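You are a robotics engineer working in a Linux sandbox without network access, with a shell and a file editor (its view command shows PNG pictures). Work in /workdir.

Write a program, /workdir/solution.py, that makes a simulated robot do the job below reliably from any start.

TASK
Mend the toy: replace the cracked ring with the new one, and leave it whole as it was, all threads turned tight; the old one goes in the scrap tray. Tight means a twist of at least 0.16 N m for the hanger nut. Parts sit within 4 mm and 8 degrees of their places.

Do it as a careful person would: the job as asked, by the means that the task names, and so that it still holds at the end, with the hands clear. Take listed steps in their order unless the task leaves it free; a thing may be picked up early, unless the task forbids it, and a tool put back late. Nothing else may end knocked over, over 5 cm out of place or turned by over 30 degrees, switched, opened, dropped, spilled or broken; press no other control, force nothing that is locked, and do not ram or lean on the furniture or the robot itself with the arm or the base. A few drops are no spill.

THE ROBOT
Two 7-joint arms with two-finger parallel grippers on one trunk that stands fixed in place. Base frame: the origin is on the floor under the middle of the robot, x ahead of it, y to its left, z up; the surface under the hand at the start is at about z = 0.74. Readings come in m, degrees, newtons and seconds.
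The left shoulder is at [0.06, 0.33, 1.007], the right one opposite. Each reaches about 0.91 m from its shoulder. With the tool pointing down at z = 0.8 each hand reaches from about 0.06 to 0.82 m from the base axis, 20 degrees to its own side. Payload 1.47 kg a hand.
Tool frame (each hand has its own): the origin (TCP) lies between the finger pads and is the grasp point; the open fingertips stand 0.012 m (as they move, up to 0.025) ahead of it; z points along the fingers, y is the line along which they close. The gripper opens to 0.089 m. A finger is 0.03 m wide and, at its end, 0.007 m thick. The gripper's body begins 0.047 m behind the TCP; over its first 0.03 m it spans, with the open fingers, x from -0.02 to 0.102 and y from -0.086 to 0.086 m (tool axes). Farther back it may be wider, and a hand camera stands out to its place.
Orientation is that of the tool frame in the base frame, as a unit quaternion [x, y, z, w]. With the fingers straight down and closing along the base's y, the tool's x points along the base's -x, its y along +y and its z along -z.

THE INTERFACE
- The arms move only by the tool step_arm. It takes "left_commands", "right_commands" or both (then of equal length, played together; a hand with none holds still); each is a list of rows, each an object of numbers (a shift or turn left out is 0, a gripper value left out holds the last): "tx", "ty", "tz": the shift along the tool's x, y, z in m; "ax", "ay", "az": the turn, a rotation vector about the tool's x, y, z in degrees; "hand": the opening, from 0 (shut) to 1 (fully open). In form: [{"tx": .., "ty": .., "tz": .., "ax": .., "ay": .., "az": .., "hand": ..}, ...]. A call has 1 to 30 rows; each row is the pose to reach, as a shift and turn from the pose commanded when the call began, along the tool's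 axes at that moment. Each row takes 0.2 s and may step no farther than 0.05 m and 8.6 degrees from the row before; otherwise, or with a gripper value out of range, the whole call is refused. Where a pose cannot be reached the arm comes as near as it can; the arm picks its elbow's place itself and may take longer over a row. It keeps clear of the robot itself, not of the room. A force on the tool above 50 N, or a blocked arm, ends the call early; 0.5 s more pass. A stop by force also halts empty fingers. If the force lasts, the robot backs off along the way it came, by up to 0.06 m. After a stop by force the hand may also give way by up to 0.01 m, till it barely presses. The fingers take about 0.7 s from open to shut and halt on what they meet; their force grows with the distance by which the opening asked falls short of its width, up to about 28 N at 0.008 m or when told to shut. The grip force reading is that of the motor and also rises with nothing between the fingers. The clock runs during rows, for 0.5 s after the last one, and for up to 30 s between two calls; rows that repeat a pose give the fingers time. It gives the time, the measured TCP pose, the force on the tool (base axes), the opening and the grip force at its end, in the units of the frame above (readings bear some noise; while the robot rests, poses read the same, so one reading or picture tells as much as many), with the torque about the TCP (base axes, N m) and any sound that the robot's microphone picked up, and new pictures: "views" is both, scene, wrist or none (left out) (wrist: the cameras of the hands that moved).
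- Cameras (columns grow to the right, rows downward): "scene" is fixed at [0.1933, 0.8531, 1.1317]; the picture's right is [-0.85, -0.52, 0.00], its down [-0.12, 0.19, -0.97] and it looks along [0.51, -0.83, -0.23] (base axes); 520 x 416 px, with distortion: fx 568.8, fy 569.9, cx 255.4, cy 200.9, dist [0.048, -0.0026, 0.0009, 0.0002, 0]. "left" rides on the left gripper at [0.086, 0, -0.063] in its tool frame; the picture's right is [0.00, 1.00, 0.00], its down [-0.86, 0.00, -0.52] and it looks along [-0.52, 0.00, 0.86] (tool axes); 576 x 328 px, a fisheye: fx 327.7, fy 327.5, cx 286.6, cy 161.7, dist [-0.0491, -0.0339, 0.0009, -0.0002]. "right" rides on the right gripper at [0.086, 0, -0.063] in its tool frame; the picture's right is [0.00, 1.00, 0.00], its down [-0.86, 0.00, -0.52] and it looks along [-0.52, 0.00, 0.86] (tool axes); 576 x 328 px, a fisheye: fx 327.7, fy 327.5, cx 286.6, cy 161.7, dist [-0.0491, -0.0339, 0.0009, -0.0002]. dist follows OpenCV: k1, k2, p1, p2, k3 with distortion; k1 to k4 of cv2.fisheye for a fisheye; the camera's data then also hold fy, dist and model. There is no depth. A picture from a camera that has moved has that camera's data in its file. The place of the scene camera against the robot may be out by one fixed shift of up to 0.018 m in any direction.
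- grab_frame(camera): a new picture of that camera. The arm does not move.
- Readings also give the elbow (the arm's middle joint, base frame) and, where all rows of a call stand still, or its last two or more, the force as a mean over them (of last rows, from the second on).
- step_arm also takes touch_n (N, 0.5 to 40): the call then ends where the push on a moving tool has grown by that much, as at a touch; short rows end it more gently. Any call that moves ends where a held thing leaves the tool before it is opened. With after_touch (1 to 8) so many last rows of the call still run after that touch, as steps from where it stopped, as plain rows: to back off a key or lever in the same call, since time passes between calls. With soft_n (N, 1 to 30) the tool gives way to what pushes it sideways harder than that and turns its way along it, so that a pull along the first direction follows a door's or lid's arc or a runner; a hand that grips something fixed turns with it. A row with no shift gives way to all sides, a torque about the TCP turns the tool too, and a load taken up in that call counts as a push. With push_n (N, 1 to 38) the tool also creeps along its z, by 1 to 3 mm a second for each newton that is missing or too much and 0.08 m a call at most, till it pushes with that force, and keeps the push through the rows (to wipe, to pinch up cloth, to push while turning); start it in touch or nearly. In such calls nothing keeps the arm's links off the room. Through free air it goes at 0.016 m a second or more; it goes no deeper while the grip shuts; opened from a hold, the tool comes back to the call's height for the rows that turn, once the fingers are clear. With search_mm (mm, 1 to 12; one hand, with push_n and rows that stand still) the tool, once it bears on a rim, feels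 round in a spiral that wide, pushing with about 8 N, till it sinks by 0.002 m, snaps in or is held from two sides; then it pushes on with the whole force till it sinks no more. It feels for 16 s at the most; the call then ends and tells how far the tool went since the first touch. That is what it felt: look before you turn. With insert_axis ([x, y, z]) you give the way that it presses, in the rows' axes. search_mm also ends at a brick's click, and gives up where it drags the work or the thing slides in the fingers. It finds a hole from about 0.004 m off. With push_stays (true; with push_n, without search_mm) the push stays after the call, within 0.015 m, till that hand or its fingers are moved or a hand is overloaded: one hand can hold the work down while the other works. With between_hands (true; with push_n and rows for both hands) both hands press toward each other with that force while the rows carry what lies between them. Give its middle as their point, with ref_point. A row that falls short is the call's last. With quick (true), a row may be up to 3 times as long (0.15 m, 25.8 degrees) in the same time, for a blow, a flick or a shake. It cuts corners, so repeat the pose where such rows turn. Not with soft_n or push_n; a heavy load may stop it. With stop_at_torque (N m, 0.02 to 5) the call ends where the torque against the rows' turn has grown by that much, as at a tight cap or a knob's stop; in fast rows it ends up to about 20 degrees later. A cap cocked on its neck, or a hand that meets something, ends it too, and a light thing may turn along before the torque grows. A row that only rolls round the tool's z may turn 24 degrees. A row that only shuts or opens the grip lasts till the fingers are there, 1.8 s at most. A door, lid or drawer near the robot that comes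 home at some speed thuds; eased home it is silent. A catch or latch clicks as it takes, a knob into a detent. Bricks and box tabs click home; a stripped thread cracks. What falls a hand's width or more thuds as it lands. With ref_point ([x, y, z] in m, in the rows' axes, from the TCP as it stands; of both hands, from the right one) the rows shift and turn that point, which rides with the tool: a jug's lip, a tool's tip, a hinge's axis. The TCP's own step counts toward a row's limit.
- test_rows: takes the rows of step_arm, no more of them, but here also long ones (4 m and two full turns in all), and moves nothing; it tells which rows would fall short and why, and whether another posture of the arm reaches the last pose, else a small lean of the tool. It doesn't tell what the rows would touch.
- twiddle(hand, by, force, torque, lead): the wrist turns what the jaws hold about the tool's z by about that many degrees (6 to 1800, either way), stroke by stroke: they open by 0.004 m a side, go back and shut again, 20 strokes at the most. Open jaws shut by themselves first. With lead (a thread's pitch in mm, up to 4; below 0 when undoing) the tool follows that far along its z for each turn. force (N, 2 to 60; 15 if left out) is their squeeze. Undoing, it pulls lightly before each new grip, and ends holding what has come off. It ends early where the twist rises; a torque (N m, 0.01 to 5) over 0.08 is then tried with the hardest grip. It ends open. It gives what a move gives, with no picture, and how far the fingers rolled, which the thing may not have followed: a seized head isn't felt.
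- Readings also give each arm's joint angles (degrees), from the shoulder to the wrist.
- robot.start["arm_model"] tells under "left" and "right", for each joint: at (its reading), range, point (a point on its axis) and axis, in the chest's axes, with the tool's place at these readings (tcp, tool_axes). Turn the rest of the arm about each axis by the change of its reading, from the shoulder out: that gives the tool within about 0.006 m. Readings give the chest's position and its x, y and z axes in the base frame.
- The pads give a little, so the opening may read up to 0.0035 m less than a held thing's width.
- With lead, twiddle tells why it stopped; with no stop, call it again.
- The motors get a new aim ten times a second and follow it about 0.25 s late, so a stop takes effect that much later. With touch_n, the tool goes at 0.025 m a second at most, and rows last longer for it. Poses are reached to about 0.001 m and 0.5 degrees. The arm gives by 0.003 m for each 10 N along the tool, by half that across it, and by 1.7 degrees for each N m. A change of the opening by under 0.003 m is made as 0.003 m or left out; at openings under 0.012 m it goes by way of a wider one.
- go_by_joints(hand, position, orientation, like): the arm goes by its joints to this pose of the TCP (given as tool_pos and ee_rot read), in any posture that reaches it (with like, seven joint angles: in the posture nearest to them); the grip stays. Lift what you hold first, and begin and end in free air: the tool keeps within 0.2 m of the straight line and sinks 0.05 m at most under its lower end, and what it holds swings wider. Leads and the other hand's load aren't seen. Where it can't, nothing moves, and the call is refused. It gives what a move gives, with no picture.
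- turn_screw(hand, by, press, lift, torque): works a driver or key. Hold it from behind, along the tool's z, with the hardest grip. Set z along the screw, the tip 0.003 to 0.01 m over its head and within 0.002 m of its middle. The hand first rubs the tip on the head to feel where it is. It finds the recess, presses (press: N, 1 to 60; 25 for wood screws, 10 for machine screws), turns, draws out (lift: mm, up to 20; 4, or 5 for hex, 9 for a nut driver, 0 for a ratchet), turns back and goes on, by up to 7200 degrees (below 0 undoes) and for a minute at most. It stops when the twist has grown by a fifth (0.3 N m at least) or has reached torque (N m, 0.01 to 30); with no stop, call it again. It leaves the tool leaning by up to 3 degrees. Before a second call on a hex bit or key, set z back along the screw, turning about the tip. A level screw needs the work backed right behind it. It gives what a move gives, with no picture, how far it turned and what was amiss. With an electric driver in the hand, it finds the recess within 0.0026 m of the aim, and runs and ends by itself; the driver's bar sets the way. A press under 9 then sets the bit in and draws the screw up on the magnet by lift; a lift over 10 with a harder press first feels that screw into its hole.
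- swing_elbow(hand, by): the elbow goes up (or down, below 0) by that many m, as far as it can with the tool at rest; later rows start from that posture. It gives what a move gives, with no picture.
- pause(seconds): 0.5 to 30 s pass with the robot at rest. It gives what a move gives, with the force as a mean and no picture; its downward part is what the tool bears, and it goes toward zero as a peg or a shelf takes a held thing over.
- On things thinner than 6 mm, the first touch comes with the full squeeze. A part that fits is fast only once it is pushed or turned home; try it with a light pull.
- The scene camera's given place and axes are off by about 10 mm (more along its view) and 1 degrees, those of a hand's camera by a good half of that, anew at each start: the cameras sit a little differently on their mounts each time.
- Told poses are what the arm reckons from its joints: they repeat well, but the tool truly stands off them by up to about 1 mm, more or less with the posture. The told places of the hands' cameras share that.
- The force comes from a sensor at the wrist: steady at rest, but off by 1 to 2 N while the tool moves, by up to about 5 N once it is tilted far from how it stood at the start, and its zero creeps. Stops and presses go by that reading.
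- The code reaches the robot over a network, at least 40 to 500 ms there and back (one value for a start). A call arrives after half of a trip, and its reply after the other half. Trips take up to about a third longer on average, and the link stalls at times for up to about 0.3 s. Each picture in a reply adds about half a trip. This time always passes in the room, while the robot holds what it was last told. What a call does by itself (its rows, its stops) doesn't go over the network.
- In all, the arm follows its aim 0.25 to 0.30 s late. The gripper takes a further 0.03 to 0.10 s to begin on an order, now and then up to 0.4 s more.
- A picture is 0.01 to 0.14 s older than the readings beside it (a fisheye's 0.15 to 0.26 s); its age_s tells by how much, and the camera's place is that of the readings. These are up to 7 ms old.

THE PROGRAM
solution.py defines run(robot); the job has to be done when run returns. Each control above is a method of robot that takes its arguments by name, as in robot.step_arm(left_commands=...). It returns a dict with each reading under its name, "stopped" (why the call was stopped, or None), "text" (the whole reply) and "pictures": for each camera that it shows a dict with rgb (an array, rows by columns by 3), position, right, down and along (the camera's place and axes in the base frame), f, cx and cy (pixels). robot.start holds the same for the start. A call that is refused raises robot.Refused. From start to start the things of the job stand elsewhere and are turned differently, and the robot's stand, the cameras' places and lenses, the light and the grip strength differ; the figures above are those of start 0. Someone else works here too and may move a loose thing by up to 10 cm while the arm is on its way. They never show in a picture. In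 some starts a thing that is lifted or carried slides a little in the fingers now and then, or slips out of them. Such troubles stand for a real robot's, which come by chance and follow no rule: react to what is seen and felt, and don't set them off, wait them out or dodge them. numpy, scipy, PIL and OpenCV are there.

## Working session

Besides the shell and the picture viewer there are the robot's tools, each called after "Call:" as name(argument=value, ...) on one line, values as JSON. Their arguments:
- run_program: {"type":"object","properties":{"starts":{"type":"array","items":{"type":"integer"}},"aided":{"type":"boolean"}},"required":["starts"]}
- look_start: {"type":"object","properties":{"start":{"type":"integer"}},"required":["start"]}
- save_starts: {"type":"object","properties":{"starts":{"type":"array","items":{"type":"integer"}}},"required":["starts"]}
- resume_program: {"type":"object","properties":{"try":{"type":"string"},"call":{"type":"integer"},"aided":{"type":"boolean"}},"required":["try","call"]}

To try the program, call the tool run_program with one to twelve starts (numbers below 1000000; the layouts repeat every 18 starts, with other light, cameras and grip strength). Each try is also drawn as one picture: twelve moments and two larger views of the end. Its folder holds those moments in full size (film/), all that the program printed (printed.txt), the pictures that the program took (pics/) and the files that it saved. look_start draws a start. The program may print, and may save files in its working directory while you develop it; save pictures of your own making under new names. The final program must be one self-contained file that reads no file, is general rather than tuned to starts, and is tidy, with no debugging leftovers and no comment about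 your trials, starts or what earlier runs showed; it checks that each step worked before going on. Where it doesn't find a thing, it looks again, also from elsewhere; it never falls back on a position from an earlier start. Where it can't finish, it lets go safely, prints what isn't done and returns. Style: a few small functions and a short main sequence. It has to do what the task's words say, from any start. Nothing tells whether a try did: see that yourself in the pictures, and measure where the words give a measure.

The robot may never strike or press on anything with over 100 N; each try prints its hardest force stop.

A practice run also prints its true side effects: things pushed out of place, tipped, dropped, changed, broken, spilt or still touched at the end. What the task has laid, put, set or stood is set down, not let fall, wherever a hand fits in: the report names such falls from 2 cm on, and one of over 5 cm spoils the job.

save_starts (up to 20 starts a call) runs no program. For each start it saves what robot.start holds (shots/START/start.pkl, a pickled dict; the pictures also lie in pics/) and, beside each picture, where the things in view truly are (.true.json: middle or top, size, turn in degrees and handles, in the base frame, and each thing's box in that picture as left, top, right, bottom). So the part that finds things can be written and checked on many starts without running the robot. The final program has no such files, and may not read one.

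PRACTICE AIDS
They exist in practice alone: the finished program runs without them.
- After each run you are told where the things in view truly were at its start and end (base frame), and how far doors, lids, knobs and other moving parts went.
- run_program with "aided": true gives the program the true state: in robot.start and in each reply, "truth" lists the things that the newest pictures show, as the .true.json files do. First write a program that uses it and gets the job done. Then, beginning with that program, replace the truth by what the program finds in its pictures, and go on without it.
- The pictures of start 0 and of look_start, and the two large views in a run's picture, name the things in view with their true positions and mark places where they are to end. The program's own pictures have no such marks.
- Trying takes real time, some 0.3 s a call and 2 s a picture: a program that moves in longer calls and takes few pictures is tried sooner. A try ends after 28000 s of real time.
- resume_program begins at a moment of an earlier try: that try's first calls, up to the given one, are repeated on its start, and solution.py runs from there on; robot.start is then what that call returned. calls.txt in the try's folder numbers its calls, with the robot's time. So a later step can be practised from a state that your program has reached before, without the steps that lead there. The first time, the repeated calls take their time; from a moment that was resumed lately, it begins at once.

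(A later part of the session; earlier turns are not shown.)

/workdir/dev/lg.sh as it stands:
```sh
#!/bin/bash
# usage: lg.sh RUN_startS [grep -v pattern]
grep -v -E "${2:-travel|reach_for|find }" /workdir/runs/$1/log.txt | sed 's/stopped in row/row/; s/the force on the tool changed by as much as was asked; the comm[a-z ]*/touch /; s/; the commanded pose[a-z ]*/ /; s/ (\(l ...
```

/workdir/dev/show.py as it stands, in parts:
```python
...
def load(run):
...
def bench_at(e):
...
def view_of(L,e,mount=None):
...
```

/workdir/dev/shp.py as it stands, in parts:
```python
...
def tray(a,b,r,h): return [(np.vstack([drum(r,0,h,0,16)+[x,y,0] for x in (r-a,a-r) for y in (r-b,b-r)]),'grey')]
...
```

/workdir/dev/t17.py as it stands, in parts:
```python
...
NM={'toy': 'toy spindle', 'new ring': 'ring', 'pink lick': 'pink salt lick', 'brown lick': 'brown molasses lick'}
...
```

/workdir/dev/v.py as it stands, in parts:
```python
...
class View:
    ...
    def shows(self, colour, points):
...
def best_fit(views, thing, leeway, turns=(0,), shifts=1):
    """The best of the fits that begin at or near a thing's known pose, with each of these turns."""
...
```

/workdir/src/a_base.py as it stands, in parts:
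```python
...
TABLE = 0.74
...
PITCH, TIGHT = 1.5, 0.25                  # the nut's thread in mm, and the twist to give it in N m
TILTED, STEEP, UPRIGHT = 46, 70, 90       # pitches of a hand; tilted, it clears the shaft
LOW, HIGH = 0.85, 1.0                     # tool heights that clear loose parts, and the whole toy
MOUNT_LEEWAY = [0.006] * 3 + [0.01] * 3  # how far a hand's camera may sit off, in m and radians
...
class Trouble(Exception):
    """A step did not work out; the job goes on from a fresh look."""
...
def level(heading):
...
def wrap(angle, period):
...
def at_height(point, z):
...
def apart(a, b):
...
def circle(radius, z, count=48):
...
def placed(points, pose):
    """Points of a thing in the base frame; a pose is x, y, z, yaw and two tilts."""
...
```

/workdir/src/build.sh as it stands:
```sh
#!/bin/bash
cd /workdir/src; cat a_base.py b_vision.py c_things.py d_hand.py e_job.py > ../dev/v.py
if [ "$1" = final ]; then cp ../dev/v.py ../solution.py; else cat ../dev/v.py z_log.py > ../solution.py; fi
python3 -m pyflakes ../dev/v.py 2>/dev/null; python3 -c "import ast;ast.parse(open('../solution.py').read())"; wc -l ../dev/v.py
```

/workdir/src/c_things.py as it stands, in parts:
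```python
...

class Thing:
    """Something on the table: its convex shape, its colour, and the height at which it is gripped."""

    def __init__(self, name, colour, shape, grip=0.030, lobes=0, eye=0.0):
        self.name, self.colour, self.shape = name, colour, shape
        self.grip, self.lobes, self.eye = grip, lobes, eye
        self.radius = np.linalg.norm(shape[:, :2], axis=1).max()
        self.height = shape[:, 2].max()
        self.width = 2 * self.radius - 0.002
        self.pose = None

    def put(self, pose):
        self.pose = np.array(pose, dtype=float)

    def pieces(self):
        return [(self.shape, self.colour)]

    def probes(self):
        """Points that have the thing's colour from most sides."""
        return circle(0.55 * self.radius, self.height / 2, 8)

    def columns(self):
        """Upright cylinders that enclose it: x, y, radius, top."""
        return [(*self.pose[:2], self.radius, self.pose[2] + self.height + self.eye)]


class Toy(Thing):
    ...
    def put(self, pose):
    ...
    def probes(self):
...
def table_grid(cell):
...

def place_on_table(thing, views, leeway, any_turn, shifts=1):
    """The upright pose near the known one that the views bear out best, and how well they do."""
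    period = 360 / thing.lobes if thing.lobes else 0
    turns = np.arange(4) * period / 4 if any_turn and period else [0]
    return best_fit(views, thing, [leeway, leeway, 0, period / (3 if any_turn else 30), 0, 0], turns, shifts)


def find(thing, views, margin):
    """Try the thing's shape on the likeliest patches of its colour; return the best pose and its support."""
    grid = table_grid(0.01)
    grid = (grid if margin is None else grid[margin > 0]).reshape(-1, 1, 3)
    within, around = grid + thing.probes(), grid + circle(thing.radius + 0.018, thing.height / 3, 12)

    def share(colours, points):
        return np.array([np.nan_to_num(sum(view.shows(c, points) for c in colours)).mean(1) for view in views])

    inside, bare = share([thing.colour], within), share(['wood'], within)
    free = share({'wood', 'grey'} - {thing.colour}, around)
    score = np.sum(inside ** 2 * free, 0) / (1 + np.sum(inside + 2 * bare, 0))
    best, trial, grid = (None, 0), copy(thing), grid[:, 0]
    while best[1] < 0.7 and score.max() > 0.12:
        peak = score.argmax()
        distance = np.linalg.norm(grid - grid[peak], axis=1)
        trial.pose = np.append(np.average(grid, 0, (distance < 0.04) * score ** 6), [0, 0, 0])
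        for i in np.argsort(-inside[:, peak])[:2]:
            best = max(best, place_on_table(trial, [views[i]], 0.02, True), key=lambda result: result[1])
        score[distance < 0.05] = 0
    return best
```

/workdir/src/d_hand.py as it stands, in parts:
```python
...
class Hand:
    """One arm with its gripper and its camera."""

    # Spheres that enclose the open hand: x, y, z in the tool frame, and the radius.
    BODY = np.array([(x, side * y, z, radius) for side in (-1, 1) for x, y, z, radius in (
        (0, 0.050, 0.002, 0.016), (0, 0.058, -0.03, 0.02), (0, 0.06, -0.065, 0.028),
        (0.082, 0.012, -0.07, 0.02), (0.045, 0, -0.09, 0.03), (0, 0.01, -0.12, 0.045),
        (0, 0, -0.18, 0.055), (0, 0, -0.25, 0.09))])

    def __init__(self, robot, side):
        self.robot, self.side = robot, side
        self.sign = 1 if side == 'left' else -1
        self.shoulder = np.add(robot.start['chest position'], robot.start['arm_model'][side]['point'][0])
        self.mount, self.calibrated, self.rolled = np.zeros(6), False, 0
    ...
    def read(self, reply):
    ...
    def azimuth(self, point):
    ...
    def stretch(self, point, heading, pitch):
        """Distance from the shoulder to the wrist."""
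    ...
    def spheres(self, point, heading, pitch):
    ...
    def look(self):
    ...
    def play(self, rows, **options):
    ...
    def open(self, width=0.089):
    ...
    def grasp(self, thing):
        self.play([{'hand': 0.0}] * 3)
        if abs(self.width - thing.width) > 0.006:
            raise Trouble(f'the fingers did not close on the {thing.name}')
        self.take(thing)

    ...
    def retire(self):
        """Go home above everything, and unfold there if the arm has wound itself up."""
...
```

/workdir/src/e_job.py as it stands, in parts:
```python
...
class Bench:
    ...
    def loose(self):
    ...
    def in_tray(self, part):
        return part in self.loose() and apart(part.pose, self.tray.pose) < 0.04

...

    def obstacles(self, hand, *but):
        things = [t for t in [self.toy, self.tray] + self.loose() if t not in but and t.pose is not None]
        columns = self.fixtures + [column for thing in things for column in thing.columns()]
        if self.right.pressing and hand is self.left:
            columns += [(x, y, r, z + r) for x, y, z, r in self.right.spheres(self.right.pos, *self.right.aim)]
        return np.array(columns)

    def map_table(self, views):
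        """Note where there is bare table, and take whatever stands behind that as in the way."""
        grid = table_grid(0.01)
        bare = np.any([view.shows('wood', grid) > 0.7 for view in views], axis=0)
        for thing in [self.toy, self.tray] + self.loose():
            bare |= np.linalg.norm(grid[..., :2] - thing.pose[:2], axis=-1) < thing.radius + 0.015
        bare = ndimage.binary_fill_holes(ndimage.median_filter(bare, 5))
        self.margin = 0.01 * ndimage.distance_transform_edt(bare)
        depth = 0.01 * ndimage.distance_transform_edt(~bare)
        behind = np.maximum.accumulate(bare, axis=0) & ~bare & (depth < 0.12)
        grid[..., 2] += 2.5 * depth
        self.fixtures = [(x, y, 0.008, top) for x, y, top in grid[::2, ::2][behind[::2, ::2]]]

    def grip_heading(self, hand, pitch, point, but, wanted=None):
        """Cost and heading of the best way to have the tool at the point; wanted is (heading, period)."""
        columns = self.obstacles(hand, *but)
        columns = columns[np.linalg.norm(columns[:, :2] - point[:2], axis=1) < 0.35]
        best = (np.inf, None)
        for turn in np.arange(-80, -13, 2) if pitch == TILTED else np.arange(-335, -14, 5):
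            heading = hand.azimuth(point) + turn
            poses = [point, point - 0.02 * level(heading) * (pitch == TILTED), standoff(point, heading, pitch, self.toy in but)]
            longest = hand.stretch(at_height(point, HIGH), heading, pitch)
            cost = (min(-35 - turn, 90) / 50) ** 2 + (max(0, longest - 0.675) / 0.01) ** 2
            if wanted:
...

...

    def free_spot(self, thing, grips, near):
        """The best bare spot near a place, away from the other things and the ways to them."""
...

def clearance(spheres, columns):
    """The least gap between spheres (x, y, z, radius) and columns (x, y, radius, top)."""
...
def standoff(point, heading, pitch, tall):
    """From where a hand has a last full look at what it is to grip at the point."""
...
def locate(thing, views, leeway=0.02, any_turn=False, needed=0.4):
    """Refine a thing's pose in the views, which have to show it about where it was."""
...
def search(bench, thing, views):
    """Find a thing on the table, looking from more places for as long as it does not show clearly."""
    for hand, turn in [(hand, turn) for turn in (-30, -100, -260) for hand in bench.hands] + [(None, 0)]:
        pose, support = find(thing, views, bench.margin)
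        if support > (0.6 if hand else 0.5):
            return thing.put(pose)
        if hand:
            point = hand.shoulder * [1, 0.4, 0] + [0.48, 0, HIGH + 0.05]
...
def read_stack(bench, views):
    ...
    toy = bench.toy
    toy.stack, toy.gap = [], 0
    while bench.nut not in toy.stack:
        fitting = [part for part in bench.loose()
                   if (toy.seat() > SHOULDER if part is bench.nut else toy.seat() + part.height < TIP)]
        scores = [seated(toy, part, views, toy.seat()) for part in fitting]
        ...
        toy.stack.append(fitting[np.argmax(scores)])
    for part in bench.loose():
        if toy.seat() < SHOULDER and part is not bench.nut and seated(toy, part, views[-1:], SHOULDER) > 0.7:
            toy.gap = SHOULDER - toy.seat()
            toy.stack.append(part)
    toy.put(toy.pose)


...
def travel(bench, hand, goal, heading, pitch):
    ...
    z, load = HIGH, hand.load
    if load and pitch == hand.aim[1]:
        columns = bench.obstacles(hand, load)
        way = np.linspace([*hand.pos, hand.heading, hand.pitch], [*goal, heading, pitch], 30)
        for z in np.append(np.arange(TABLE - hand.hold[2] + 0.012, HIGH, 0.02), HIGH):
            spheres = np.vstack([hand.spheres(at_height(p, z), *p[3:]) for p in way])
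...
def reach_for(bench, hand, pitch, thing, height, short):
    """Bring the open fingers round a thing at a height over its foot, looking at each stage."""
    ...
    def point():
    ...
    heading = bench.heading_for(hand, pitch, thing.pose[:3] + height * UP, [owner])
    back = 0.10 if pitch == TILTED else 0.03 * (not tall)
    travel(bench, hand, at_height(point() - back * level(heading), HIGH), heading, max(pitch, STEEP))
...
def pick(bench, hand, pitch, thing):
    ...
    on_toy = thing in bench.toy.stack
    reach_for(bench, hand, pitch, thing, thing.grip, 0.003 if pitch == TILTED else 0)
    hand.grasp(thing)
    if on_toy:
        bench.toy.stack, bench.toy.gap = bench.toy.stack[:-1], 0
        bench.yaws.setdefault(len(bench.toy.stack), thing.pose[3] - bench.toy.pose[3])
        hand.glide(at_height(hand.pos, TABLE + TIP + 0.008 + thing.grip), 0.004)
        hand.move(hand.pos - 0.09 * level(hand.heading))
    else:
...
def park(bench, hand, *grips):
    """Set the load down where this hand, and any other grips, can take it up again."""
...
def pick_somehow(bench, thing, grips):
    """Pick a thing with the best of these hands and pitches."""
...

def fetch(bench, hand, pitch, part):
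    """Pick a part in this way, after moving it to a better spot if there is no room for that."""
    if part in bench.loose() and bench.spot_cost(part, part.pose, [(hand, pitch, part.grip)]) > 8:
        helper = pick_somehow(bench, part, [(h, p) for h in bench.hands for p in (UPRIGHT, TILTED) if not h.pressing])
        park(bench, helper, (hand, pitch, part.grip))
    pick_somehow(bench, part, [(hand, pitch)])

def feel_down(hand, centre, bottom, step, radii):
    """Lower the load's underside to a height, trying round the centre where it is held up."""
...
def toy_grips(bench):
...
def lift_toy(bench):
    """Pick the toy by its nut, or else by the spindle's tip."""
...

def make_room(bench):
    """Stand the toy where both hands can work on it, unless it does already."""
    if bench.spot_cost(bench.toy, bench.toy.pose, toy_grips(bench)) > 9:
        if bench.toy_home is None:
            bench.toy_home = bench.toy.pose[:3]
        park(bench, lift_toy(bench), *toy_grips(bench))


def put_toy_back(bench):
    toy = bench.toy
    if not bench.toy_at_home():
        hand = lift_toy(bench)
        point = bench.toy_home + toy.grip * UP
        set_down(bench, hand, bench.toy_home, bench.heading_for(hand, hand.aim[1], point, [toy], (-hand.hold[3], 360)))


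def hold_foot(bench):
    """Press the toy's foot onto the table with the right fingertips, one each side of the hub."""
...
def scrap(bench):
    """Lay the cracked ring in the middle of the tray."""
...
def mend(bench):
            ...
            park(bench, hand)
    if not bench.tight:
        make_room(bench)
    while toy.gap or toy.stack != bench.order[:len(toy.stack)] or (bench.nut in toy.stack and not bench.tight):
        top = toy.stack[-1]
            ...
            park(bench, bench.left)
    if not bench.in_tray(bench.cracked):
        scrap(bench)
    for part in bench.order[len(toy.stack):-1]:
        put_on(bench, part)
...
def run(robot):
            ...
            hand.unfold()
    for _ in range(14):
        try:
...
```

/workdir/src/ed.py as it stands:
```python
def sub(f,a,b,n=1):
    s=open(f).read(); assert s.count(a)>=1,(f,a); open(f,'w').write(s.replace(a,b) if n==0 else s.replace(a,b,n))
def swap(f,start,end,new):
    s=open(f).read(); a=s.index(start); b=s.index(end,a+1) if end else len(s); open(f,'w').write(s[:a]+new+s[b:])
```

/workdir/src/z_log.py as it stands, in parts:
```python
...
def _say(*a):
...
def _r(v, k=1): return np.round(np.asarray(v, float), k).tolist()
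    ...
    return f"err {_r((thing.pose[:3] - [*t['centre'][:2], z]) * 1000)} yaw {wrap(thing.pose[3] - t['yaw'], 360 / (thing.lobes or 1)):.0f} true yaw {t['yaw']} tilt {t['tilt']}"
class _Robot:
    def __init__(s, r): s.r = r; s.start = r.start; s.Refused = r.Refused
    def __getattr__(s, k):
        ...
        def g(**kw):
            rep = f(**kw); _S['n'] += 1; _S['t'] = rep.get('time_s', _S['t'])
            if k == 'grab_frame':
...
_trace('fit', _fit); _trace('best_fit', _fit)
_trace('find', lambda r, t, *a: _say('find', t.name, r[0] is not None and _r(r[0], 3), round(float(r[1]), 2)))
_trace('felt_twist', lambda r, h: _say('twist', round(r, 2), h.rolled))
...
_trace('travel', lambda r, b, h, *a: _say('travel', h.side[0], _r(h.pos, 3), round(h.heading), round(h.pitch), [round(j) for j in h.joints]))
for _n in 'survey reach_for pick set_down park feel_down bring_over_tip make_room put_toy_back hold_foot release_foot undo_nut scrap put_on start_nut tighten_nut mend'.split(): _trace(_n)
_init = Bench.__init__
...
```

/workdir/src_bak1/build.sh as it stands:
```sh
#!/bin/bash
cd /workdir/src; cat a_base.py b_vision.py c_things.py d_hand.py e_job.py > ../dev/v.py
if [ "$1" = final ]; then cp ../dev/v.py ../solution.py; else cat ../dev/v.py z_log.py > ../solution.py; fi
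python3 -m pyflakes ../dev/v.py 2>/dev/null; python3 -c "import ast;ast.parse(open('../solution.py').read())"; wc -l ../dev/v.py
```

```bash
cd /workdir/src && cat > p.py <<'E'
from ed import *
sub('a_base.py',"TILTED, STEEP, UPRIGHT = 46, 70, 90       # pitches of a hand; tilted, it clears the shaft\n",
"""TILTED, STEEP, UPRIGHT, OVER = 46, 70, 90, 155  # pitches of a hand; tilted, it clears the shaft
# Headings open to the wrist at each pitch, from the direction in which the arm reaches out.
TURNS = {TILTED: range(-80, -13, 2), STEEP: range(-335, -24, 5), UPRIGHT: range(-335, -14, 5),
         OVER: range(-260, -219, 5)}
""")
swap('c_things.py','class Thing:','    def put(','''class Thing:
    """Something on the table: its convex shape, its colour, and the height at which it is gripped."""

    def __init__(self, name, colour, shape, grip=0.030, lobes=0, eye=0.0):
        self.name, self.colour, self.grip, self.pose = name, colour, grip, None
        self.standing = shape, lobes, eye
        self.lay(False)
        self.width = 2 * self.radius - 0.002

    def lay(self, lying):
        """Take it as standing, or as lying on its side with its top toward its own -x."""
        shape, lobes, eye = self.standing
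        if lying:
            shape = placed(shape, [0, 0, 0, 180 / (lobes or 1), 0, -90])
            shape, lobes, eye = shape - [shape[:, 0].mean(), 0, shape[:, 2].min()], 1 if eye else 2, 0
        self.lying, self.shape, self.lobes, self.eye = lying, shape, lobes, eye
        self.radius, self.height = np.linalg.norm(shape[:, :2], axis=1).max(), shape[:, 2].max()

''')
swap('c_things.py','def place_on_table(',None,'''def place_on_table(thing, views, leeway, any_turn, shifts=1):
    """The pose near the known one that the views bear out best, and how well they do."""
    period = 360 / thing.lobes if thing.lobes else 0
    turns = np.arange(0, period, min(period / 4, 30)) if any_turn and period else [0]
    return best_fit(views, thing, [leeway, leeway, 0, period / (3 if any_turn else 30), 0, 0], turns, shifts)


def patches(thing, views, margin):
    """Places on the table where the thing's colour stands free, best first, each with its clearest views."""
    grid = table_grid(0.01)
    grid = (grid if margin is None else grid[margin > 0]).reshape(-1, 1, 3)
    within, around = grid + thing.probes(), grid + circle(thing.radius + 0.018, thing.height / 3, 12)

    def share(colours, points):
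        return np.array([np.nan_to_num(sum(view.shows(c, points) for c in colours)).mean(1) for view in views])

    inside, bare = share([thing.colour], within), share(['wood'], within)
    free = share({'wood', 'grey'} - {thing.colour}, around)
    score = np.sum(inside ** 2 * free, 0) / (1 + np.sum(inside + 2 * bare, 0))
    while score.max() > 0.12:
        peak = score.argmax()
        distance = np.linalg.norm(grid[:, 0] - grid[peak], axis=1)
        place = np.average(grid[:, 0], 0, (distance < 0.04) * score ** 6)
        yield place, [views[i] for i in np.argsort(-inside[:, peak])[:2]]
        score[distance < 0.05] = 0


def find(thing, views, margin, may_lie):
    """Try the thing's shape on the patches of its colour; return the best support, pose and lie."""
    best, trial = (0, None, False), copy(thing)
    for place, clearest in patches(thing, views, margin):
        trial.pose = np.append(place, [0, 0, 0])
        for view, lying in product(clearest, {False, may_lie}):
            trial.lay(lying)
            pose, support = place_on_table(trial, [view], 0.02, True)
            if support - 0.04 * lying > best[0]:
                best = (support - 0.04 * lying, pose, lying)
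        if best[0] > 0.7:
            break
    return best


''')
sub('e_job.py',"""        pose, support = find(thing, views, bench.margin)
        if support > (0.6 if hand else 0.5):
            return thing.put(pose)
""","""        support, pose, lying = find(thing, views, bench.margin, thing in bench.parts)
        if support > (0.6 if hand else 0.5):
            thing.lay(lying)
            return thing.put(pose)
""")
sub('e_job.py',"""    toy.stack, toy.gap = [], 0
    search(bench, toy, views)""","""    toy.stack, toy.gap = [], 0
    for part in bench.loose():
        part.lay(False)
    search(bench, toy, views)""")
sub('e_job.py',"bare = ndimage.binary_fill_holes(ndimage.median_filter(bare, 5))","bare = ndimage.grey_opening(ndimage.binary_fill_holes(ndimage.median_filter(bare, 5)), 7)")
swap('e_job.py','    def grip_heading(','    def free_spot(','''    def grip_heading(self, hand, pitch, point, thing, wanted=None):
        """Cost and heading of the best way to have the tool at a point of the thing.

        wanted is a heading and its period; a thing that lies can only be gripped across."""
        columns = self.obstacles(hand, thing)
        columns = columns[np.linalg.norm(columns[:, :2] - point[:2], axis=1) < 0.35]
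        wanted, dearest = ((thing.pose[3], 360 / thing.lobes), np.inf) if thing.lying else (wanted, 6)
        best = (np.inf, None)
        for turn in TURNS[pitch]:
            heading = hand.azimuth(point) + turn
            poses = [point, point - 0.02 * level(heading) * (pitch == TILTED),
                     standoff(point, heading, pitch, thing is self.toy)]
            longest = hand.stretch(at_height(point, HIGH), heading, pitch)
            cost = (min(-35 - turn, 90) / 50) ** 2 + (max(0, longest - 0.675) / 0.01) ** 2
            if wanted:
                cost += min(dearest, (wrap(heading - wanted[0], wanted[1]) / 3) ** 2)
            if cost < best[0] and longest < 0.71 and min(hand.stretch(p, heading, pitch) for p in poses) > 0.26:
                gap = min(clearance(hand.spheres(p, heading, pitch), columns) for p in poses)
                if gap > -0.006:
                    best = min(best, (cost + (max(0, 0.03 - gap) / 0.008) ** 2 + 30 * (gap < 0.004), heading))
        return best

    def heading_for(self, hand, pitch, point, thing, wanted=None):
        cost, heading = self.grip_heading(hand, pitch, point, thing, wanted)
        if heading is None:
            raise Trouble(f'the {hand.side} hand has no room at the {thing.name}')
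        return heading

    def spot_cost(self, thing, spot, grips):
        """How badly a spot suits a thing that has to be gripped there in each of these ways."""
        return sum(self.grip_heading(hand, pitch, at_height(spot, TABLE + z), thing)[0] for hand, pitch, z in grips)

''')
sub('e_job.py','def obstacles(self, hand, *but):','def obstacles(self, hand, but):')
sub('e_job.py','if t not in but and','if t is not but and')
for x in ('owner','thing','toy','tray'):
    s=open('e_job.py').read(); import re
    s=re.sub(r'(heading_for\(.*?), \[%s\]'%x, r'\1, %s'%x, s); open('e_job.py','w').write(s)
sub('e_job.py','self.tray.pose) < 0.04','self.tray.pose) < 0.048')
sub('e_job.py',"""    if load and pitch == hand.aim[1]:
        columns""","""    if load:
        lowest = TABLE - hand.hold[2] + 0.012 if pitch == hand.aim[1] else LOW
        columns""")
sub('e_job.py',"np.arange(TABLE - hand.hold[2] + 0.012, HIGH, 0.02)","np.arange(lowest, HIGH, 0.02)")
sub('e_job.py',"back = 0.10 if pitch == TILTED else 0.03 * (not tall)","back = 0.10 if pitch < UPRIGHT else 0.03 * (not tall)")
sub('e_job.py',"""    reach_for(bench, hand, pitch, thing, thing.grip, 0.003 if pitch == TILTED else 0)
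    hand.grasp(thing)
""","""    reach_for(bench, hand, pitch, thing, thing.grip, 0.003 if pitch == TILTED else 0)
    if thing in bench.loose():
        locate(thing, [hand.look()], needed=0.25)
        if apart(thing.pose, hand.pos) > 0.010:
            raise Trouble(f'the {thing.name} has moved')
    hand.grasp(thing)
""")
sub('e_job.py',"""def fetch(bench""","""def stand_up(bench, part):
    \"\"\"Grip a fallen part across, tip the hand over until the part is upright, and set it down.\"\"\"
    hand = pick_somehow(bench, part, [(hand, STEEP) for hand in bench.hands])
    part.lay(False)
    hand.hold, hand.hold_pitch = np.array([0, 0, -0.028, 0]), OVER
    park(bench, hand)
    hand.retire()


def fetch(bench""")
sub('e_job.py',"""        helper = pick_somehow(bench, part, [(h, p) for h in bench.hands for p in (UPRIGHT, TILTED) if not h.pressing])
        park(bench, helper, (hand, pitch, part.grip))""","""        free = [other for other in bench.hands if not other.pressing]
        park(bench, pick_somehow(bench, part, product(free, (UPRIGHT, STEEP, TILTED))), (hand, pitch, part.grip))""")
sub('e_job.py',"""    if not bench.tight:
        make_room(bench)
""","""    for part in bench.loose():
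        if part.lying and not (part is bench.cracked and bench.in_tray(part)):
            return stand_up(bench, part)
    if not bench.tight:
        make_room(bench)
""")
sub('d_hand.py',"""        self.play([{'hand': 0.0}] * 3)
        if abs""","""        self.play([{'hand': max(0.0, thing.width - 0.016) / 0.089}] * 3)
        if abs""")
sub('d_hand.py',"(0, 0.050, 0.002, 0.016), (0, 0.058, -0.03, 0.02),","(0.007, 0.048, 0.004, 0.009), (-0.007, 0.048, 0.004, 0.009), (0, 0.052, -0.010, 0.016),\n        (0, 0.058, -0.03, 0.02),")
sub('z_log.py',"r[0] is not None and _r(r[0], 3), round(float(r[1]), 2)))","r[1] is not None and _r(r[1][:4], 3), round(float(r[0]), 2), 'LYING' * r[2]))")
sub('z_log.py',"for _n in 'survey","for _n in 'stand_up survey")
sub('z_log.py',"            rep = f(**kw); _S['n'] += 1;","""            drop = k == 'step_arm' and _drop(kw)
            rep = f(**kw)
            if drop:
                rep = f(**{drop: [{'hand': 0.3}] * 4}); _S['n'] += 1
            _S['n'] += 1;""")
sub('z_log.py',"class _Robot:","""DROPS = {}
def _drop(kw):
    b = _S['bench']
    for h in b.hands if b else []:
        rows = kw.get(h.side + '_commands')
        if rows and h.load and h.load is not b.toy and len(rows) > 3 and 'tx' in rows[0] and DROPS.get(h.load.colour):
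            way = [h.pos + h.axes @ [r['tx'], r['ty'], r['tz']] for r in rows]
            for i, p in enumerate(way[:-2]):
                if p[2] > DROPS[h.load.colour][0] and apart(p, b.toy.pose) > 0.05 and apart(way[i + 2], b.toy.pose) > 0.05:
                    DROPS[h.load.colour].pop(0); _say('DROP', h.load.name, _r(p, 3))
                    for r in rows[i:]: r['hand'] = 0.85
                    return h.side + '_commands'
class _Robot:""")
E
python3 p.py && ./build.sh && grep -n "heading_for(" e_job.py | cut -c1-170; cd ../dev; cat > t26.py <<'E'
from t17 import *
import time
for run,ns,name in (('019_start6',(163,164,178),'pink lick'),('019_start8',(289,290,291,292,293),'new ring'),('019_start8',(289,290,291,292,293),'cracked ring'),('019_start8',(289,290,291,292,293),'brown lick'),('019_start8',(289,290,291,292,293),'hanger nut')):
    L=load(run); es=[e for e in L['pics'] if e['n'] in ns]; b,T=bench_at(es[0]); t0=time.time()
    tr=[e['truth'].get(NM.get(name,name)) for e in es]; tr=[t for t in tr if t]
    print(name,find(T[name],[view_of(L,e) for e in es],None,True),tr and (tr[0]['centre'],tr[0]['yaw'],tr[0]['tilt']),round(time.time()-t0,1))
E
python3 t26.py
```

```text
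1140 ../dev/v.py
70:    def heading_for(self, hand, pitch, point, thing, wanted=None):
277:    heading = bench.heading_for(hand, pitch, thing.pose[:3] + height * UP, owner)
286:    heading = bench.heading_for(hand, pitch, point(), owner)
331:    set_down(bench, hand, spot, bench.heading_for(hand, pitch, spot + thing.grip * UP, thing))
417:        set_down(bench, hand, bench.toy_home, bench.heading_for(hand, hand.aim[1], point, toy, (-hand.hold[3], 360)))
471:        heading = bench.heading_for(hand, TILTED, point, tray, (tray.pose[3], 90))
484:    heading = bench.heading_for(hand, TILTED, at_height(toy.pose, seat + part.grip), toy, wanted)
502:    heading = bench.heading_for(hand, UPRIGHT, toy.pose[:3] + (TIP + nut.grip) * UP, toy)
pink lick (np.float64(0.701445085367756), array([  0.62715478,  -0.54581048,   0.74      , 185.80515258,
         0.        ,   0.        ]), True) ([0.631, -0.548, 0.768], -89.0, 90) 1.3
new ring (np.float64(0.7089598431329597), array([7.08093906e-01, 5.36084588e-02, 7.40000000e-01, 1.36241366e+02,
       0.00000000e+00, 0.00000000e+00]), True) ([0.706, 0.055, 0.767], -135.0, 90) 1.5
cracked ring (np.float64(0.6732922137165499), array([ 0.64621738, -0.14294488,  0.74      , 68.04540104,  0.        ,
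        0.        ]), False) ([0.637, -0.118, 0.765], 74.0, 161) 3.3
brown lick (0, None, False) ([0.431, 0.6, 0.761], -12.0, 0) 0.6
hanger nut (np.float64(0.8543063117699562), array([  0.45053168,   0.40097935,   0.74      , -12.86298925,
         0.        ,   0.        ]), False) ([0.452, 0.402, 0.763], 114.0, 0) 1.4
```

```bash
cd /workdir/src && cat > p.py <<'E'
from ed import *
swap('e_job.py','def stand_up(','def feel_down(','''def shift(bench, part, grip):
    """Move a loose part to where there is room for this grip; one that lies is tipped upright on the way."""
    free = [hand for hand in bench.hands if not hand.pressing]
    hand = pick_somehow(bench, part, product(free, [STEEP] if part.lying else [UPRIGHT, STEEP, TILTED]))
    if part.lying:
        part.lay(False)
        hand.hold, hand.hold_pitch = np.array([0, 0, -0.028, 0]), OVER
    park(bench, hand, grip)
    hand.retire()


def fetch(bench, hand, pitch, part):
    """Pick a part in this way, after shifting it if that cannot be done where it is."""
    grip = (hand, pitch, part.grip)
    if part in bench.loose() and (part.lying or bench.spot_cost(part, part.pose, [grip]) > 8):
        shift(bench, part, grip)
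    pick_somehow(bench, part, [(hand, pitch)])


''')
swap('e_job.py','def make_room(','def put_toy_back(','''def make_room(bench):
    """Shift parts that have fallen or are in the way, and stand the toy where both hands can work on it."""
    toy = bench.toy

    def cramped():
        return bench.spot_cost(toy, toy.pose, toy_grips(bench)) > 9

    for part in bench.loose():
        if part is not bench.cracked and (part.lying or apart(part.pose, toy.pose) < (0.17 if cramped() else 0.10)):
            shift(bench, part, (bench.left, TILTED, part.grip))
    if cramped():
        if bench.toy_home is None:
            bench.toy_home = toy.pose[:3]
        park(bench, lift_toy(bench), *toy_grips(bench))


''')
sub('e_job.py',"""    for part in bench.loose():
        if part.lying and not (part is bench.cracked and bench.in_tray(part)):
            return stand_up(bench, part)
""","""    if bench.cracked in bench.loose() and apart(bench.cracked.pose, bench.tray.pose) > 0.08:
        scrap(bench)
""")
sub('e_job.py',"""    if not bench.in_tray(bench.cracked):
        scrap(bench)
    for part""","""    for part""")
sub('e_job.py',"""    put_toy_back(bench)


def let_go""","""    put_toy_back(bench)
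    if not bench.in_tray(bench.cracked):
        scrap(bench)


def let_go""")
sub('z_log.py',"'stand_up survey","'shift survey")
sub('z_log.py',"DROPS = {}","DROPS = {'red': [0.93], 'brown': [0.93], 'yellow': [0.93], 'pink': [0.93], 'pale': [0.93], 'green': [0.93]}")
sub('e_job.py','range(14)','range(16)')
E
python3 p.py && ./build.sh
```

```text
1149 ../dev/v.py
```

Call:
run_program(starts=[1,7,13], aided=true)

```text
start 1: the program ran to its end; ended at 2479 s after 618 calls; force stops 0; side effects: none; picture: runs/020_start1/film.png
truly, at the start (base frame, m): toy spindle middle [0.607, 0.185, 0.829], turned -87.0 degrees; ring middle [0.628, 0.026, 0.753], turned 129.0 degrees; pink salt lick middle [0.607, 0.185, 0.817], turned -87.0 degrees; yellow roller middle [0.607, 0.185, 0.851], turned -87.0 degrees; brown molasses lick middle [0.607, 0.185, 0.885], turned -87.0 degrees; hanger nut middle [0.607, 0.185, 0.93], turned -87.0 degrees; cracked ring middle [0.607, 0.185, 0.783], turned -87.0 degrees; toy scrap top [0.725, -0.2, 0.744], turned -90.0 degrees
truly, at the end (base frame, m): toy spindle middle [0.61, 0.19, 0.829], turned -86.0 degrees; ring middle [0.51, 0.032, 0.753], turned 136.0 degrees; pink salt lick middle [0.61, 0.189, 0.817], turned -86.0 degrees; yellow roller middle [0.61, 0.189, 0.851], turned -86.0 degrees; brown molasses lick middle [0.61, 0.189, 0.885], turned -85.0 degrees; hanger nut middle [0.482, 0.552, 0.757], turned 85.0 degrees; cracked ring middle [0.61, 0.189, 0.783], turned -86.0 degrees; toy scrap top [0.725, -0.2, 0.744], turned -90.0 degrees; scrap tray middle [0.725, -0.2, 0.755], turned -90.0 degrees
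Looking again: the hanger nut slipped from the fingers.
Looking again: the hanger nut is not where it was.
Looking again: the hanger nut is not where it was.
Looking again: the hanger nut is not where it was.
Looking again: the hanger nut is not where it was.
Looking again: the hanger nut is not where it was.
Looking again: the hanger nut is not where it was.
Looking again: the hanger nut is not where it was.
Looking again: the hanger nut is not where it was.
Looking again: the hanger nut is not where it was.
Looking again: the hanger nut is not where it was.
Looking again: the hanger nut is not where it was.
Looking again: the hanger nut is not where it was.
Looking again: the hanger nut is not where it was.
Looking again: the hanger nut is not where it was.
Looking again: the hanger nut is not where it was.
Not done: the cracked ring is not in the tray; the toy is not whole; the nut is not tight

start 7: the program ran to its end; ended at 1035 s after 404 calls; force stops 0; side effects: none; picture: runs/020_start7/film.png
truly, at the start (base frame, m): toy spindle middle [0.572, 0.119, 0.829], turned -82.0 degrees; ring middle [0.543, -0.061, 0.753], turned -44.0 degrees; pink salt lick middle [0.572, 0.119, 0.817], turned -82.0 degrees; yellow roller middle [0.572, 0.119, 0.851], turned -82.0 degrees; brown molasses lick middle [0.572, 0.119, 0.885], turned -82.0 degrees; hanger nut middle [0.572, 0.119, 0.93], turned -82.0 degrees; cracked ring middle [0.572, 0.119, 0.783], turned -82.0 degrees; toy scrap top [0.675, -0.2, 0.744], turned -90.0 degrees
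truly, at the end (base frame, m): toy spindle middle [0.576, 0.124, 0.829], turned -82.0 degrees; ring middle [0.543, -0.061, 0.753], turned -44.0 degrees; pink salt lick middle [0.576, 0.124, 0.817], turned -82.0 degrees; yellow roller middle [0.576, 0.124, 0.851], turned -82.0 degrees; brown molasses lick middle [0.576, 0.124, 0.885], turned -82.0 degrees; hanger nut middle [0.71, 0.326, 0.754], turned -7.0 degrees; cracked ring middle [0.576, 0.124, 0.783], turned -82.0 degrees; toy scrap top [0.675, -0.2, 0.744], turned -90.0 degrees; scrap tray middle [0.675, -0.2, 0.755], turned -90.0 degrees
Looking again: the hanger nut slipped from the fingers.
Looking again: the left hand fell short.
Looking again: the left hand fell short.
Looking again: the left hand fell short.
Looking again: the hanger nut is not where it was.
Looking again: the left hand fell short.
Looking again: the left hand fell short.
Looking again: the left hand fell short.
Looking again: the left hand fell short.
Looking again: the left hand fell short.
Looking again: the left hand fell short.
Looking again: the left hand fell short.
Looking again: the left hand fell short.
Looking again: the left hand fell short.
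Looking again: the left hand fell short.
Looking again: the left hand fell short.
Not done: the cracked ring is not in the tray; the toy is not whole; the nut is not tight

start 13: the program ran to its end; ended at 1383 s after 533 calls; force stops 0; side effects: toy old was dropped, not set down; toy salt was dropped, not set down; toy yellow was dropped, not set down; toy lick was dropped, not set down; picture: runs/020_start13/film.png
truly, at the start (base frame, m): toy spindle middle [0.678, 0.191, 0.829], turned -79.0 degrees; ring middle [0.616, 0.047, 0.753], turned 45.0 degrees; pink salt lick middle [0.678, 0.191, 0.817], turned -79.0 degrees; yellow roller middle [0.678, 0.191, 0.851], turned -79.0 degrees; brown molasses lick middle [0.678, 0.191, 0.885], turned -79.0 degrees; hanger nut middle [0.678, 0.191, 0.93], turned -79.0 degrees; cracked ring middle [0.678, 0.191, 0.783], turned -79.0 degrees; toy scrap top [0.725, -0.2, 0.744], turned -90.0 degrees
truly, at the end (base frame, m): 
Looking again: the hanger nut slipped from the fingers.
Looking again: the hanger nut is not where it was.
Looking again: the hanger nut slipped from the fingers.
Looking again: the left hand fell short.
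Looking again: the brown lick slipped from the fingers.
Looking again: the yellow roller slipped from the fingers.
Looking again: the pink lick slipped from the fingers.
Looking again: the cracked ring slipped from the fingers.
Looking again: the left hand met something.
Looking again: the left hand met something.
Looking again: the left hand met something.
Looking again: the left hand met something.
Looking again: the left hand met something.
Looking again: the left hand met something.
Looking again: the left hand met something.
Looking again: the left hand met something.
Not done: the cracked ring is not in the tray; the toy is not whole; the nut is not tight
```

```bash
cd /workdir/dev; for r in 020_start1 020_start7; do echo == $r; ./lg.sh $r "reach_for|stack|find (toy|scrap|new)|locate toy|pause|go_by" 200 | sed -n '/DROP/,$p' | head -24; done
```

```text
== 020_start1
 70 275.8 DROP hanger nut [0.594, 0.242, 0.984]
 72 280.1 TROUBLE travel the hanger nut slipped from the fingers support [0.44, 0.63, 0.62, 0.63] [[16.0, 4.0, -21.0, 110.0, 1.0, 66.0, 139.0], [54.0, 53.0, -8.0, 82.0, -68.0, 24.0, -78.0]]
 72 280.1 survey
 76 286.2 release_foot
 91 312.0 find hanger nut [0.57, 0.176, 0.74, 19.399] 0.57 LYING
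 94 328.9 find hanger nut [0.614, 0.148, 0.74, 104.833] 0.55 LYING
 97 341.5 find hanger nut [0.57, 0.176, 0.74, 21.079] 0.58 LYING
 100 358.0 find hanger nut [0.614, 0.148, 0.74, 105.899] 0.55 LYING
 103 372.3 find hanger nut [0.614, 0.148, 0.74, 105.899] 0.55 LYING
 108 399.6 find hanger nut [0.57, 0.176, 0.74, 20.19] 0.57 LYING
 113 425.4 find hanger nut [0.57, 0.176, 0.74, 20.398] 0.58 LYING
 113 425.4 mend
 113 425.4 make_room
 113 425.4 shift new ring
 114 436.4 pick right 70 new ring
 115 439.6 travel r [0.527, 0.03, 1.0] -3 70 [23, 12, 21, 102, -23, 55, -122]
 117 440.7 locate new ring [0.6268, 0.025] 0.9 err [-1.2, -1.0, -0.0] yaw 1 ty 129.0 tilt 0
 120 450.8 travel r [0.627, 0.025, 0.85] -3 70 [23, 36, 15, 92, -33, 41, -121]
 121 450.8 locate new ring [0.6283, 0.0245] 0.59 err [0.3, -1.5, -0.0] yaw 1 ty 129.0 tilt 0
 126 459.9 locate new ring [0.628, 0.0245] 0.61 err [0.0, -1.5, -0.0] yaw 1 ty 129.0 tilt 0
 128 463.7 park right
 128 463.7 set_down right [0.51, 0.03, 0.74] 3.658
 130 470.6 travel r [0.509, 0.031, 0.782] 3 70 [28, 29, 12, 116, -44, 26, -107]
 131 473.0 * step_arm right row 8: touch [0.5095, 0.032, 0.7713] [0.0, -0.1, 0.1] 0.0515 
== 020_start7
 70 286.1 DROP hanger nut [0.569, 0.178, 0.986]
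 72 290.8 TROUBLE travel the hanger nut slipped from the fingers support [0.49, 0.72, 0.72, 0.72] [[18.0, 3.0, -16.0, 110.0, 1.0, 66.0, 144.0], [50.0, 42.0, -4.0, 99.0, -86.0, 25.0, -61.0]]
 72 290.8 survey
 76 297.8 release_foot
 77 299.7 * step_arm right row 5: the held thing left the tool [0.5528, 0.1168, 0.7731] [1.0, 0.2, 1.1] 0.064 
 90 323.9 find hanger nut [0.709, 0.315, 0.74, 296.818] 0.75 LYING
 90 323.9 mend
 90 323.9 make_room
 90 323.9 shift hanger nut
 91 335.3 pick left 70 hanger nut
 92 338.1 travel l [0.64, 0.387, 0.999] -46 70 [-7, 13, -5, 100, 21, 58, 112]
 94 339.3 locate hanger nut [0.7125, 0.3072] 0.43 err [2.5, -18.8, 21.0] yaw 109 ty -7.0 tilt 120
 102 355.5 TROUBLE travel the left hand fell short support [0.23, 0.33, 0.29, 0.43] [[-8.0, 58.0, 5.0, 23.0, 6.0, 116.0, 33.0], [8.0, -18.0, 1.0, 117.0, 0.0, 82.0, -150.0]]
 102 355.5 survey
 111 371.6 find hanger nut [0.709, 0.315, 0.74, 296.613] 0.78 LYING
 111 371.6 mend
 111 371.6 make_room
 111 371.6 shift hanger nut
 112 382.9 pick left 70 hanger nut
 113 385.8 travel l [0.641, 0.388, 1.0] -46 70 [-20, 13, 9, 100, 17, 57, 115]
 115 387.0 locate hanger nut [0.7124, 0.308] 0.41 err [2.4, -18.0, 21.0] yaw 112 ty -7.0 tilt 120
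 123 403.2 TROUBLE travel the left hand fell short support [0.31, 0.3, 0.26, 0.41] [[-11.0, 58.0, 17.0, 24.0, -3.0, 116.0, 35.0], [8.0, -18.0, 1.0, 117.0, 0.0, 81.0, -151.0]]
 123 403.2 survey
 132 419.6 find hanger nut [0.709, 0.315, 0.74, 296.862] 0.82 LYING
```

```bash
cd /workdir/dev && ./lg.sh 020_start13 "reach_for|stack|find (toy|scrap|new)|locate toy|pause|go_by|travel|survey|mend|make_room|park|set_down|release" 185 | sed -n '/DROP/,$p' | head -100
```

```text
 70 255.8 DROP hanger nut [0.662, 0.246, 0.98]
 77 269.7 * step_arm right row 6: the held thing left the tool [0.6601, 0.1901, 0.7729] [-0.6, -0.2, 0.7] 0.0638 
 90 291.9 find hanger nut [0.755, 0.524, 0.74, 125.424] 0.64 LYING
 90 291.9 shift hanger nut
 91 304.3 pick left 70 hanger nut
 95 314.9 locate hanger nut [0.7559, 0.5237] 0.61 err [-9.1, 10.7, 6.0] yaw 93 ty 39.0 tilt 90
 100 326.2 TROUBLE locate the hanger nut is not where it was support [0.31, 0.09, 0.37, 0.39] [[-15.0, 50.0, 6.0, 67.0, -25.0, 54.0, -113.0], [8.0, -18.0, 0.0, 117.0, 0.0, 81.0, -151.0]
 112 349.5 find hanger nut [0.755, 0.525, 0.74, 124.974] 0.69 LYING
 112 349.5 shift hanger nut
 113 363.8 pick left 70 hanger nut
 117 374.4 locate hanger nut [0.7559, 0.5241] 0.63 err [-9.1, 11.1, 6.0] yaw 93 ty 39.0 tilt 90
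 122 386.1 locate hanger nut [0.7563, 0.5229] 0.44 err [-8.7, 9.9, 6.0] yaw 88 ty 39.0 tilt 90
 125 392.1 locate hanger nut [0.7565, 0.5211] 0.36 err [-8.5, 8.1, 6.0] yaw 86 ty 39.0 tilt 90
 126 394.0 ~ hanger nut ([0.765, 0.513, 0.761], 39.0, 90) -> ([0.763, 0.508, 0.761], 30.0, 91)
 129 400.5 * step_arm left row 4: the held thing left the tool [0.7201, 0.4835, 0.8514] [0.3, 0.3, 0.9] 0.027 
 130 401.9 ~ hanger nut ([0.608, 0.461, 0.761], 125.0, 95) -> ([0.609, 0.464, 0.761], 141.0, 90)
 154 435.0 find hanger nut [0.616, 0.476, 0.74, 55.241] 0.65 LYING
 154 435.0 shift hanger nut
 155 447.2 pick left 70 hanger nut
 159 458.0 locate hanger nut [0.6163, 0.4746] 0.73 err [7.3, 10.6, 6.0] yaw -94 ty 141.0 tilt 90
 163 468.7 locate hanger nut [0.6154, 0.4739] 0.48 err [6.4, 9.9, 6.0] yaw -90 ty 141.0 tilt 90
 166 474.8 locate hanger nut [0.618, 0.4772] 0.39 err [9.0, 13.2, 6.0] yaw -93 ty 141.0 tilt 90
 172 492.6 * step_arm left row 11: touch [0.6097, 0.3693, 0.7635] [-0.6, 0.7, -1.4] 0.0437 
 173 493.8 ~ hanger nut ([0.614, 0.362, 0.774], -91.0, 9) -> ([0.614, 0.368, 0.763], -104.0, 0)
 179 513.5 pick left 46 brown lick
 194 544.5 DROP brown lick [0.635, 0.25, 0.959]
 196 548.9 TROUBLE pick the brown lick slipped from the fingers support [0.81, 0.8, 0.81, 0.81] [[-0.0, 5.0, -1.0, 124.0, 62.0, 36.0, 84.0], [8.0, -18.0, 0.0, 116.0, 0.0, 82.0, -150.0]]
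 206 562.8 find brown lick [0.634, 0.266, 0.74, 0.0] 0.87 
 206 562.8 find hanger nut [0.612, 0.37, 0.74, 32.861] 0.8 
 206 562.8 shift new ring
 207 570.7 pick left 90 new ring
 210 575.4 locate new ring [0.6164, 0.0491] 0.86 err [0.4, 2.1, 0.0] yaw 0 ty 45.0 tilt 0
 215 586.3 locate new ring [0.6163, 0.0492] 0.58 err [0.3, 2.2, 0.0] yaw 0 ty 45.0 tilt 0
 218 592.3 locate new ring [0.6161, 0.0496] 0.46 err [0.1, 2.6, 0.0] yaw 0 ty 45.0 tilt 0
 224 608.4 * step_arm left row 9: touch [0.51, 0.3092, 0.77] [0.0, 0.3, 0.5] 0.0517 
 228 618.4 shift brown lick
 229 619.8 pick left 70 brown lick
 232 623.4 locate brown lick [0.6339, 0.2665] 0.81 err [-0.1, 1.5, -0.0] yaw 63 ty -63.0 tilt 0
 237 634.4 locate brown lick [0.634, 0.2666] 0.7 err [-0.0, 1.6, -0.0] yaw 63 ty -63.0 tilt 0
 240 639.9 locate brown lick [0.6341, 0.2663] 0.48 err [0.1, 1.3, -0.0] yaw 63 ty -63.0 tilt 0
 246 651.6 * step_arm left row 9: touch [0.7705, 0.3698, 0.7739] [0.2, 0.1, 0.6] 0.0555 
 251 664.3 pick left 46 yellow roller
 254 668.1 locate yellow roller [0.6812, 0.1971] 0.69 err [0.2, 1.1, 0.0] yaw 1 ty -78.0 tilt 0
 266 696.6 DROP yellow roller [0.634, 0.249, 0.956]
 268 700.2 TROUBLE pick the yellow roller slipped from the fingers support [0.69, 0.83, 0.84, 0.84] [[4.0, 5.0, -5.0, 124.0, 63.0, 37.0, 83.0], [8.0, -18.0, 0.0, 117.0, 0.0, 81.0, -150.
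 278 714.3 find yellow roller [0.645, 0.26, 0.74, 86.042] 0.85 LYING
 278 714.3 find brown lick [0.771, 0.37, 0.74, 0.0] 0.92 
 278 714.3 find hanger nut [0.612, 0.37, 0.74, 33.277] 0.75 
 278 714.3 shift yellow roller
 279 722.9 pick left 70 yellow roller
 282 727.3 locate yellow roller [0.6425, 0.2588] 0.7 err [-0.5, -0.2, 11.0] yaw -82 ty 179.0 tilt 90
 286 737.2 locate yellow roller [0.6416, 0.2595] 0.42 err [-1.4, 0.5, 11.0] yaw -89 ty 179.0 tilt 90
 291 745.7 locate yellow roller [0.6426, 0.2582] 0.26 err [-0.4, -0.8, 11.0] yaw -85 ty 179.0 tilt 90
 298 768.5 * step_arm left row 12: touch [0.6897, 0.4705, 0.7628] [-1.2, 1.4, -0.2] 0.0566 
 299 769.7 ~ yellow roller ([0.691, 0.466, 0.763], -17.0, 172) -> ([0.689, 0.467, 0.753], -17.0, 180)
 300 774.3 ~ brown molasses lick ([0.771, 0.369, 0.761], -48.0, 0) -> ([0.774, 0.451, 0.761], -47.0, 0)
 305 790.5 pick left 46 pink lick
 321 825.4 DROP pink lick [0.639, 0.244, 0.96]
 323 828.8 TROUBLE pick the pink lick slipped from the fingers support [0.81, 0.8, 0.8, 0.8] [[0.0, 5.0, -2.0, 124.0, 62.0, 37.0, 84.0], [9.0, -18.0, 0.0, 117.0, 0.0, 81.0, -150.0]]
 333 842.6 find pink lick [0.551, 0.416, 0.74, 0.0] 0.85 
 333 842.6 find yellow roller [0.688, 0.468, 0.74, 28.539] 0.88 
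 333 842.6 find brown lick [0.774, 0.453, 0.74, 0.0] 0.73 
 333 842.6 find hanger nut [0.606, 0.46, 0.74, -6.669] 0.8 
 333 842.6 scrap
 334 855.4 pick right 46 cracked ring
 337 860.6 locate cracked ring [0.6809, 0.1959] 0.62 
 349 893.6 DROP cracked ring [0.623, 0.175, 0.956]
 351 897.0 TROUBLE pick the cracked ring slipped from the fingers support [0.62, 0.83, 0.83, 0.83] [[-12.0, -18.0, 2.0, 117.0, 1.0, 81.0, 150.0], [39.0, 30.0, 6.0, 93.0, -52.0, 24.0, -1
 361 912.7 find cracked ring [0.885, 0.176, 0.74, 12.506] 0.82 
 361 912.7 find pink lick [0.551, 0.416, 0.74, 0.0] 0.92 
 361 912.7 find yellow roller [0.688, 0.468, 0.74, 30.323] 0.84 
 361 912.7 find brown lick [0.774, 0.453, 0.74, 0.0] 0.74 
 361 912.7 find hanger nut [0.607, 0.46, 0.74, 23.03] 0.77 
 361 912.7 scrap
 361 912.7 shift cracked ring
 362 931.8 pick left 46 cracked ring
 365 936.6 locate cracked ring [0.884, 0.1772] 0.79 
 370 947.5 locate cracked ring [0.8857, 0.1764] 0.73 
 372 953.9 * step_arm left row 15: the arm was blocked [0.8837, 0.1788, 0.789] [-0.5, 0.8, -0.1] 0.0889 
 382 970.6 find cracked ring [0.885, 0.176, 0.74, 22.493] 0.84 
 382 970.6 find pink lick [0.551, 0.416, 0.74, 0.0] 0.81 
 382 970.6 find yellow roller [0.688, 0.468, 0.74, 28.33] 0.87 
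 382 970.6 find brown lick [0.774, 0.453, 0.74, 0.0] 0.78 
 382 970.6 find hanger nut [0.607, 0.461, 0.74, 23.067] 0.79 
 382 970.6 scrap
 382 970.6 shift cracked ring
 383 989.7 pick left 46 cracked ring
 386 994.5 locate cracked ring [0.8844, 0.177] 0.79 
 391 1005.7 locate cracked ring [0.8854, 0.1766] 0.71 
 394 1014.5 * step_arm left row 6: the arm was blocked (hand on something outside); the commanded po [0.8906, 0.1808, 0.7905] [-0.5, 0.6, -0.6] 0.0889 
 405 1032.5 find cracked ring [0.885, 0.177, 0.74, 10.34] 0.81 
 405 1032.5 find pink lick [0.551, 0.416, 0.74, 0.0] 0.83 
 405 1032.5 find yellow roller [0.688, 0.469, 0.74, -16.205] 0.94 
 405 1032.5 find brown lick [0.774, 0.453, 0.74, 0.0] 0.73 
 405 1032.5 find hanger nut [0.606, 0.46, 0.74, 26.435] 0.84 
 405 1032.5 scrap
 405 1032.5 shift cracked ring
 406 1048.2 pick left 46 cracked ring
 409 1053.0 locate cracked ring [0.8846, 0.1775] 0.75 
 414 1064.1 locate cracked ring [0.8851, 0.1765] 0.72 
```

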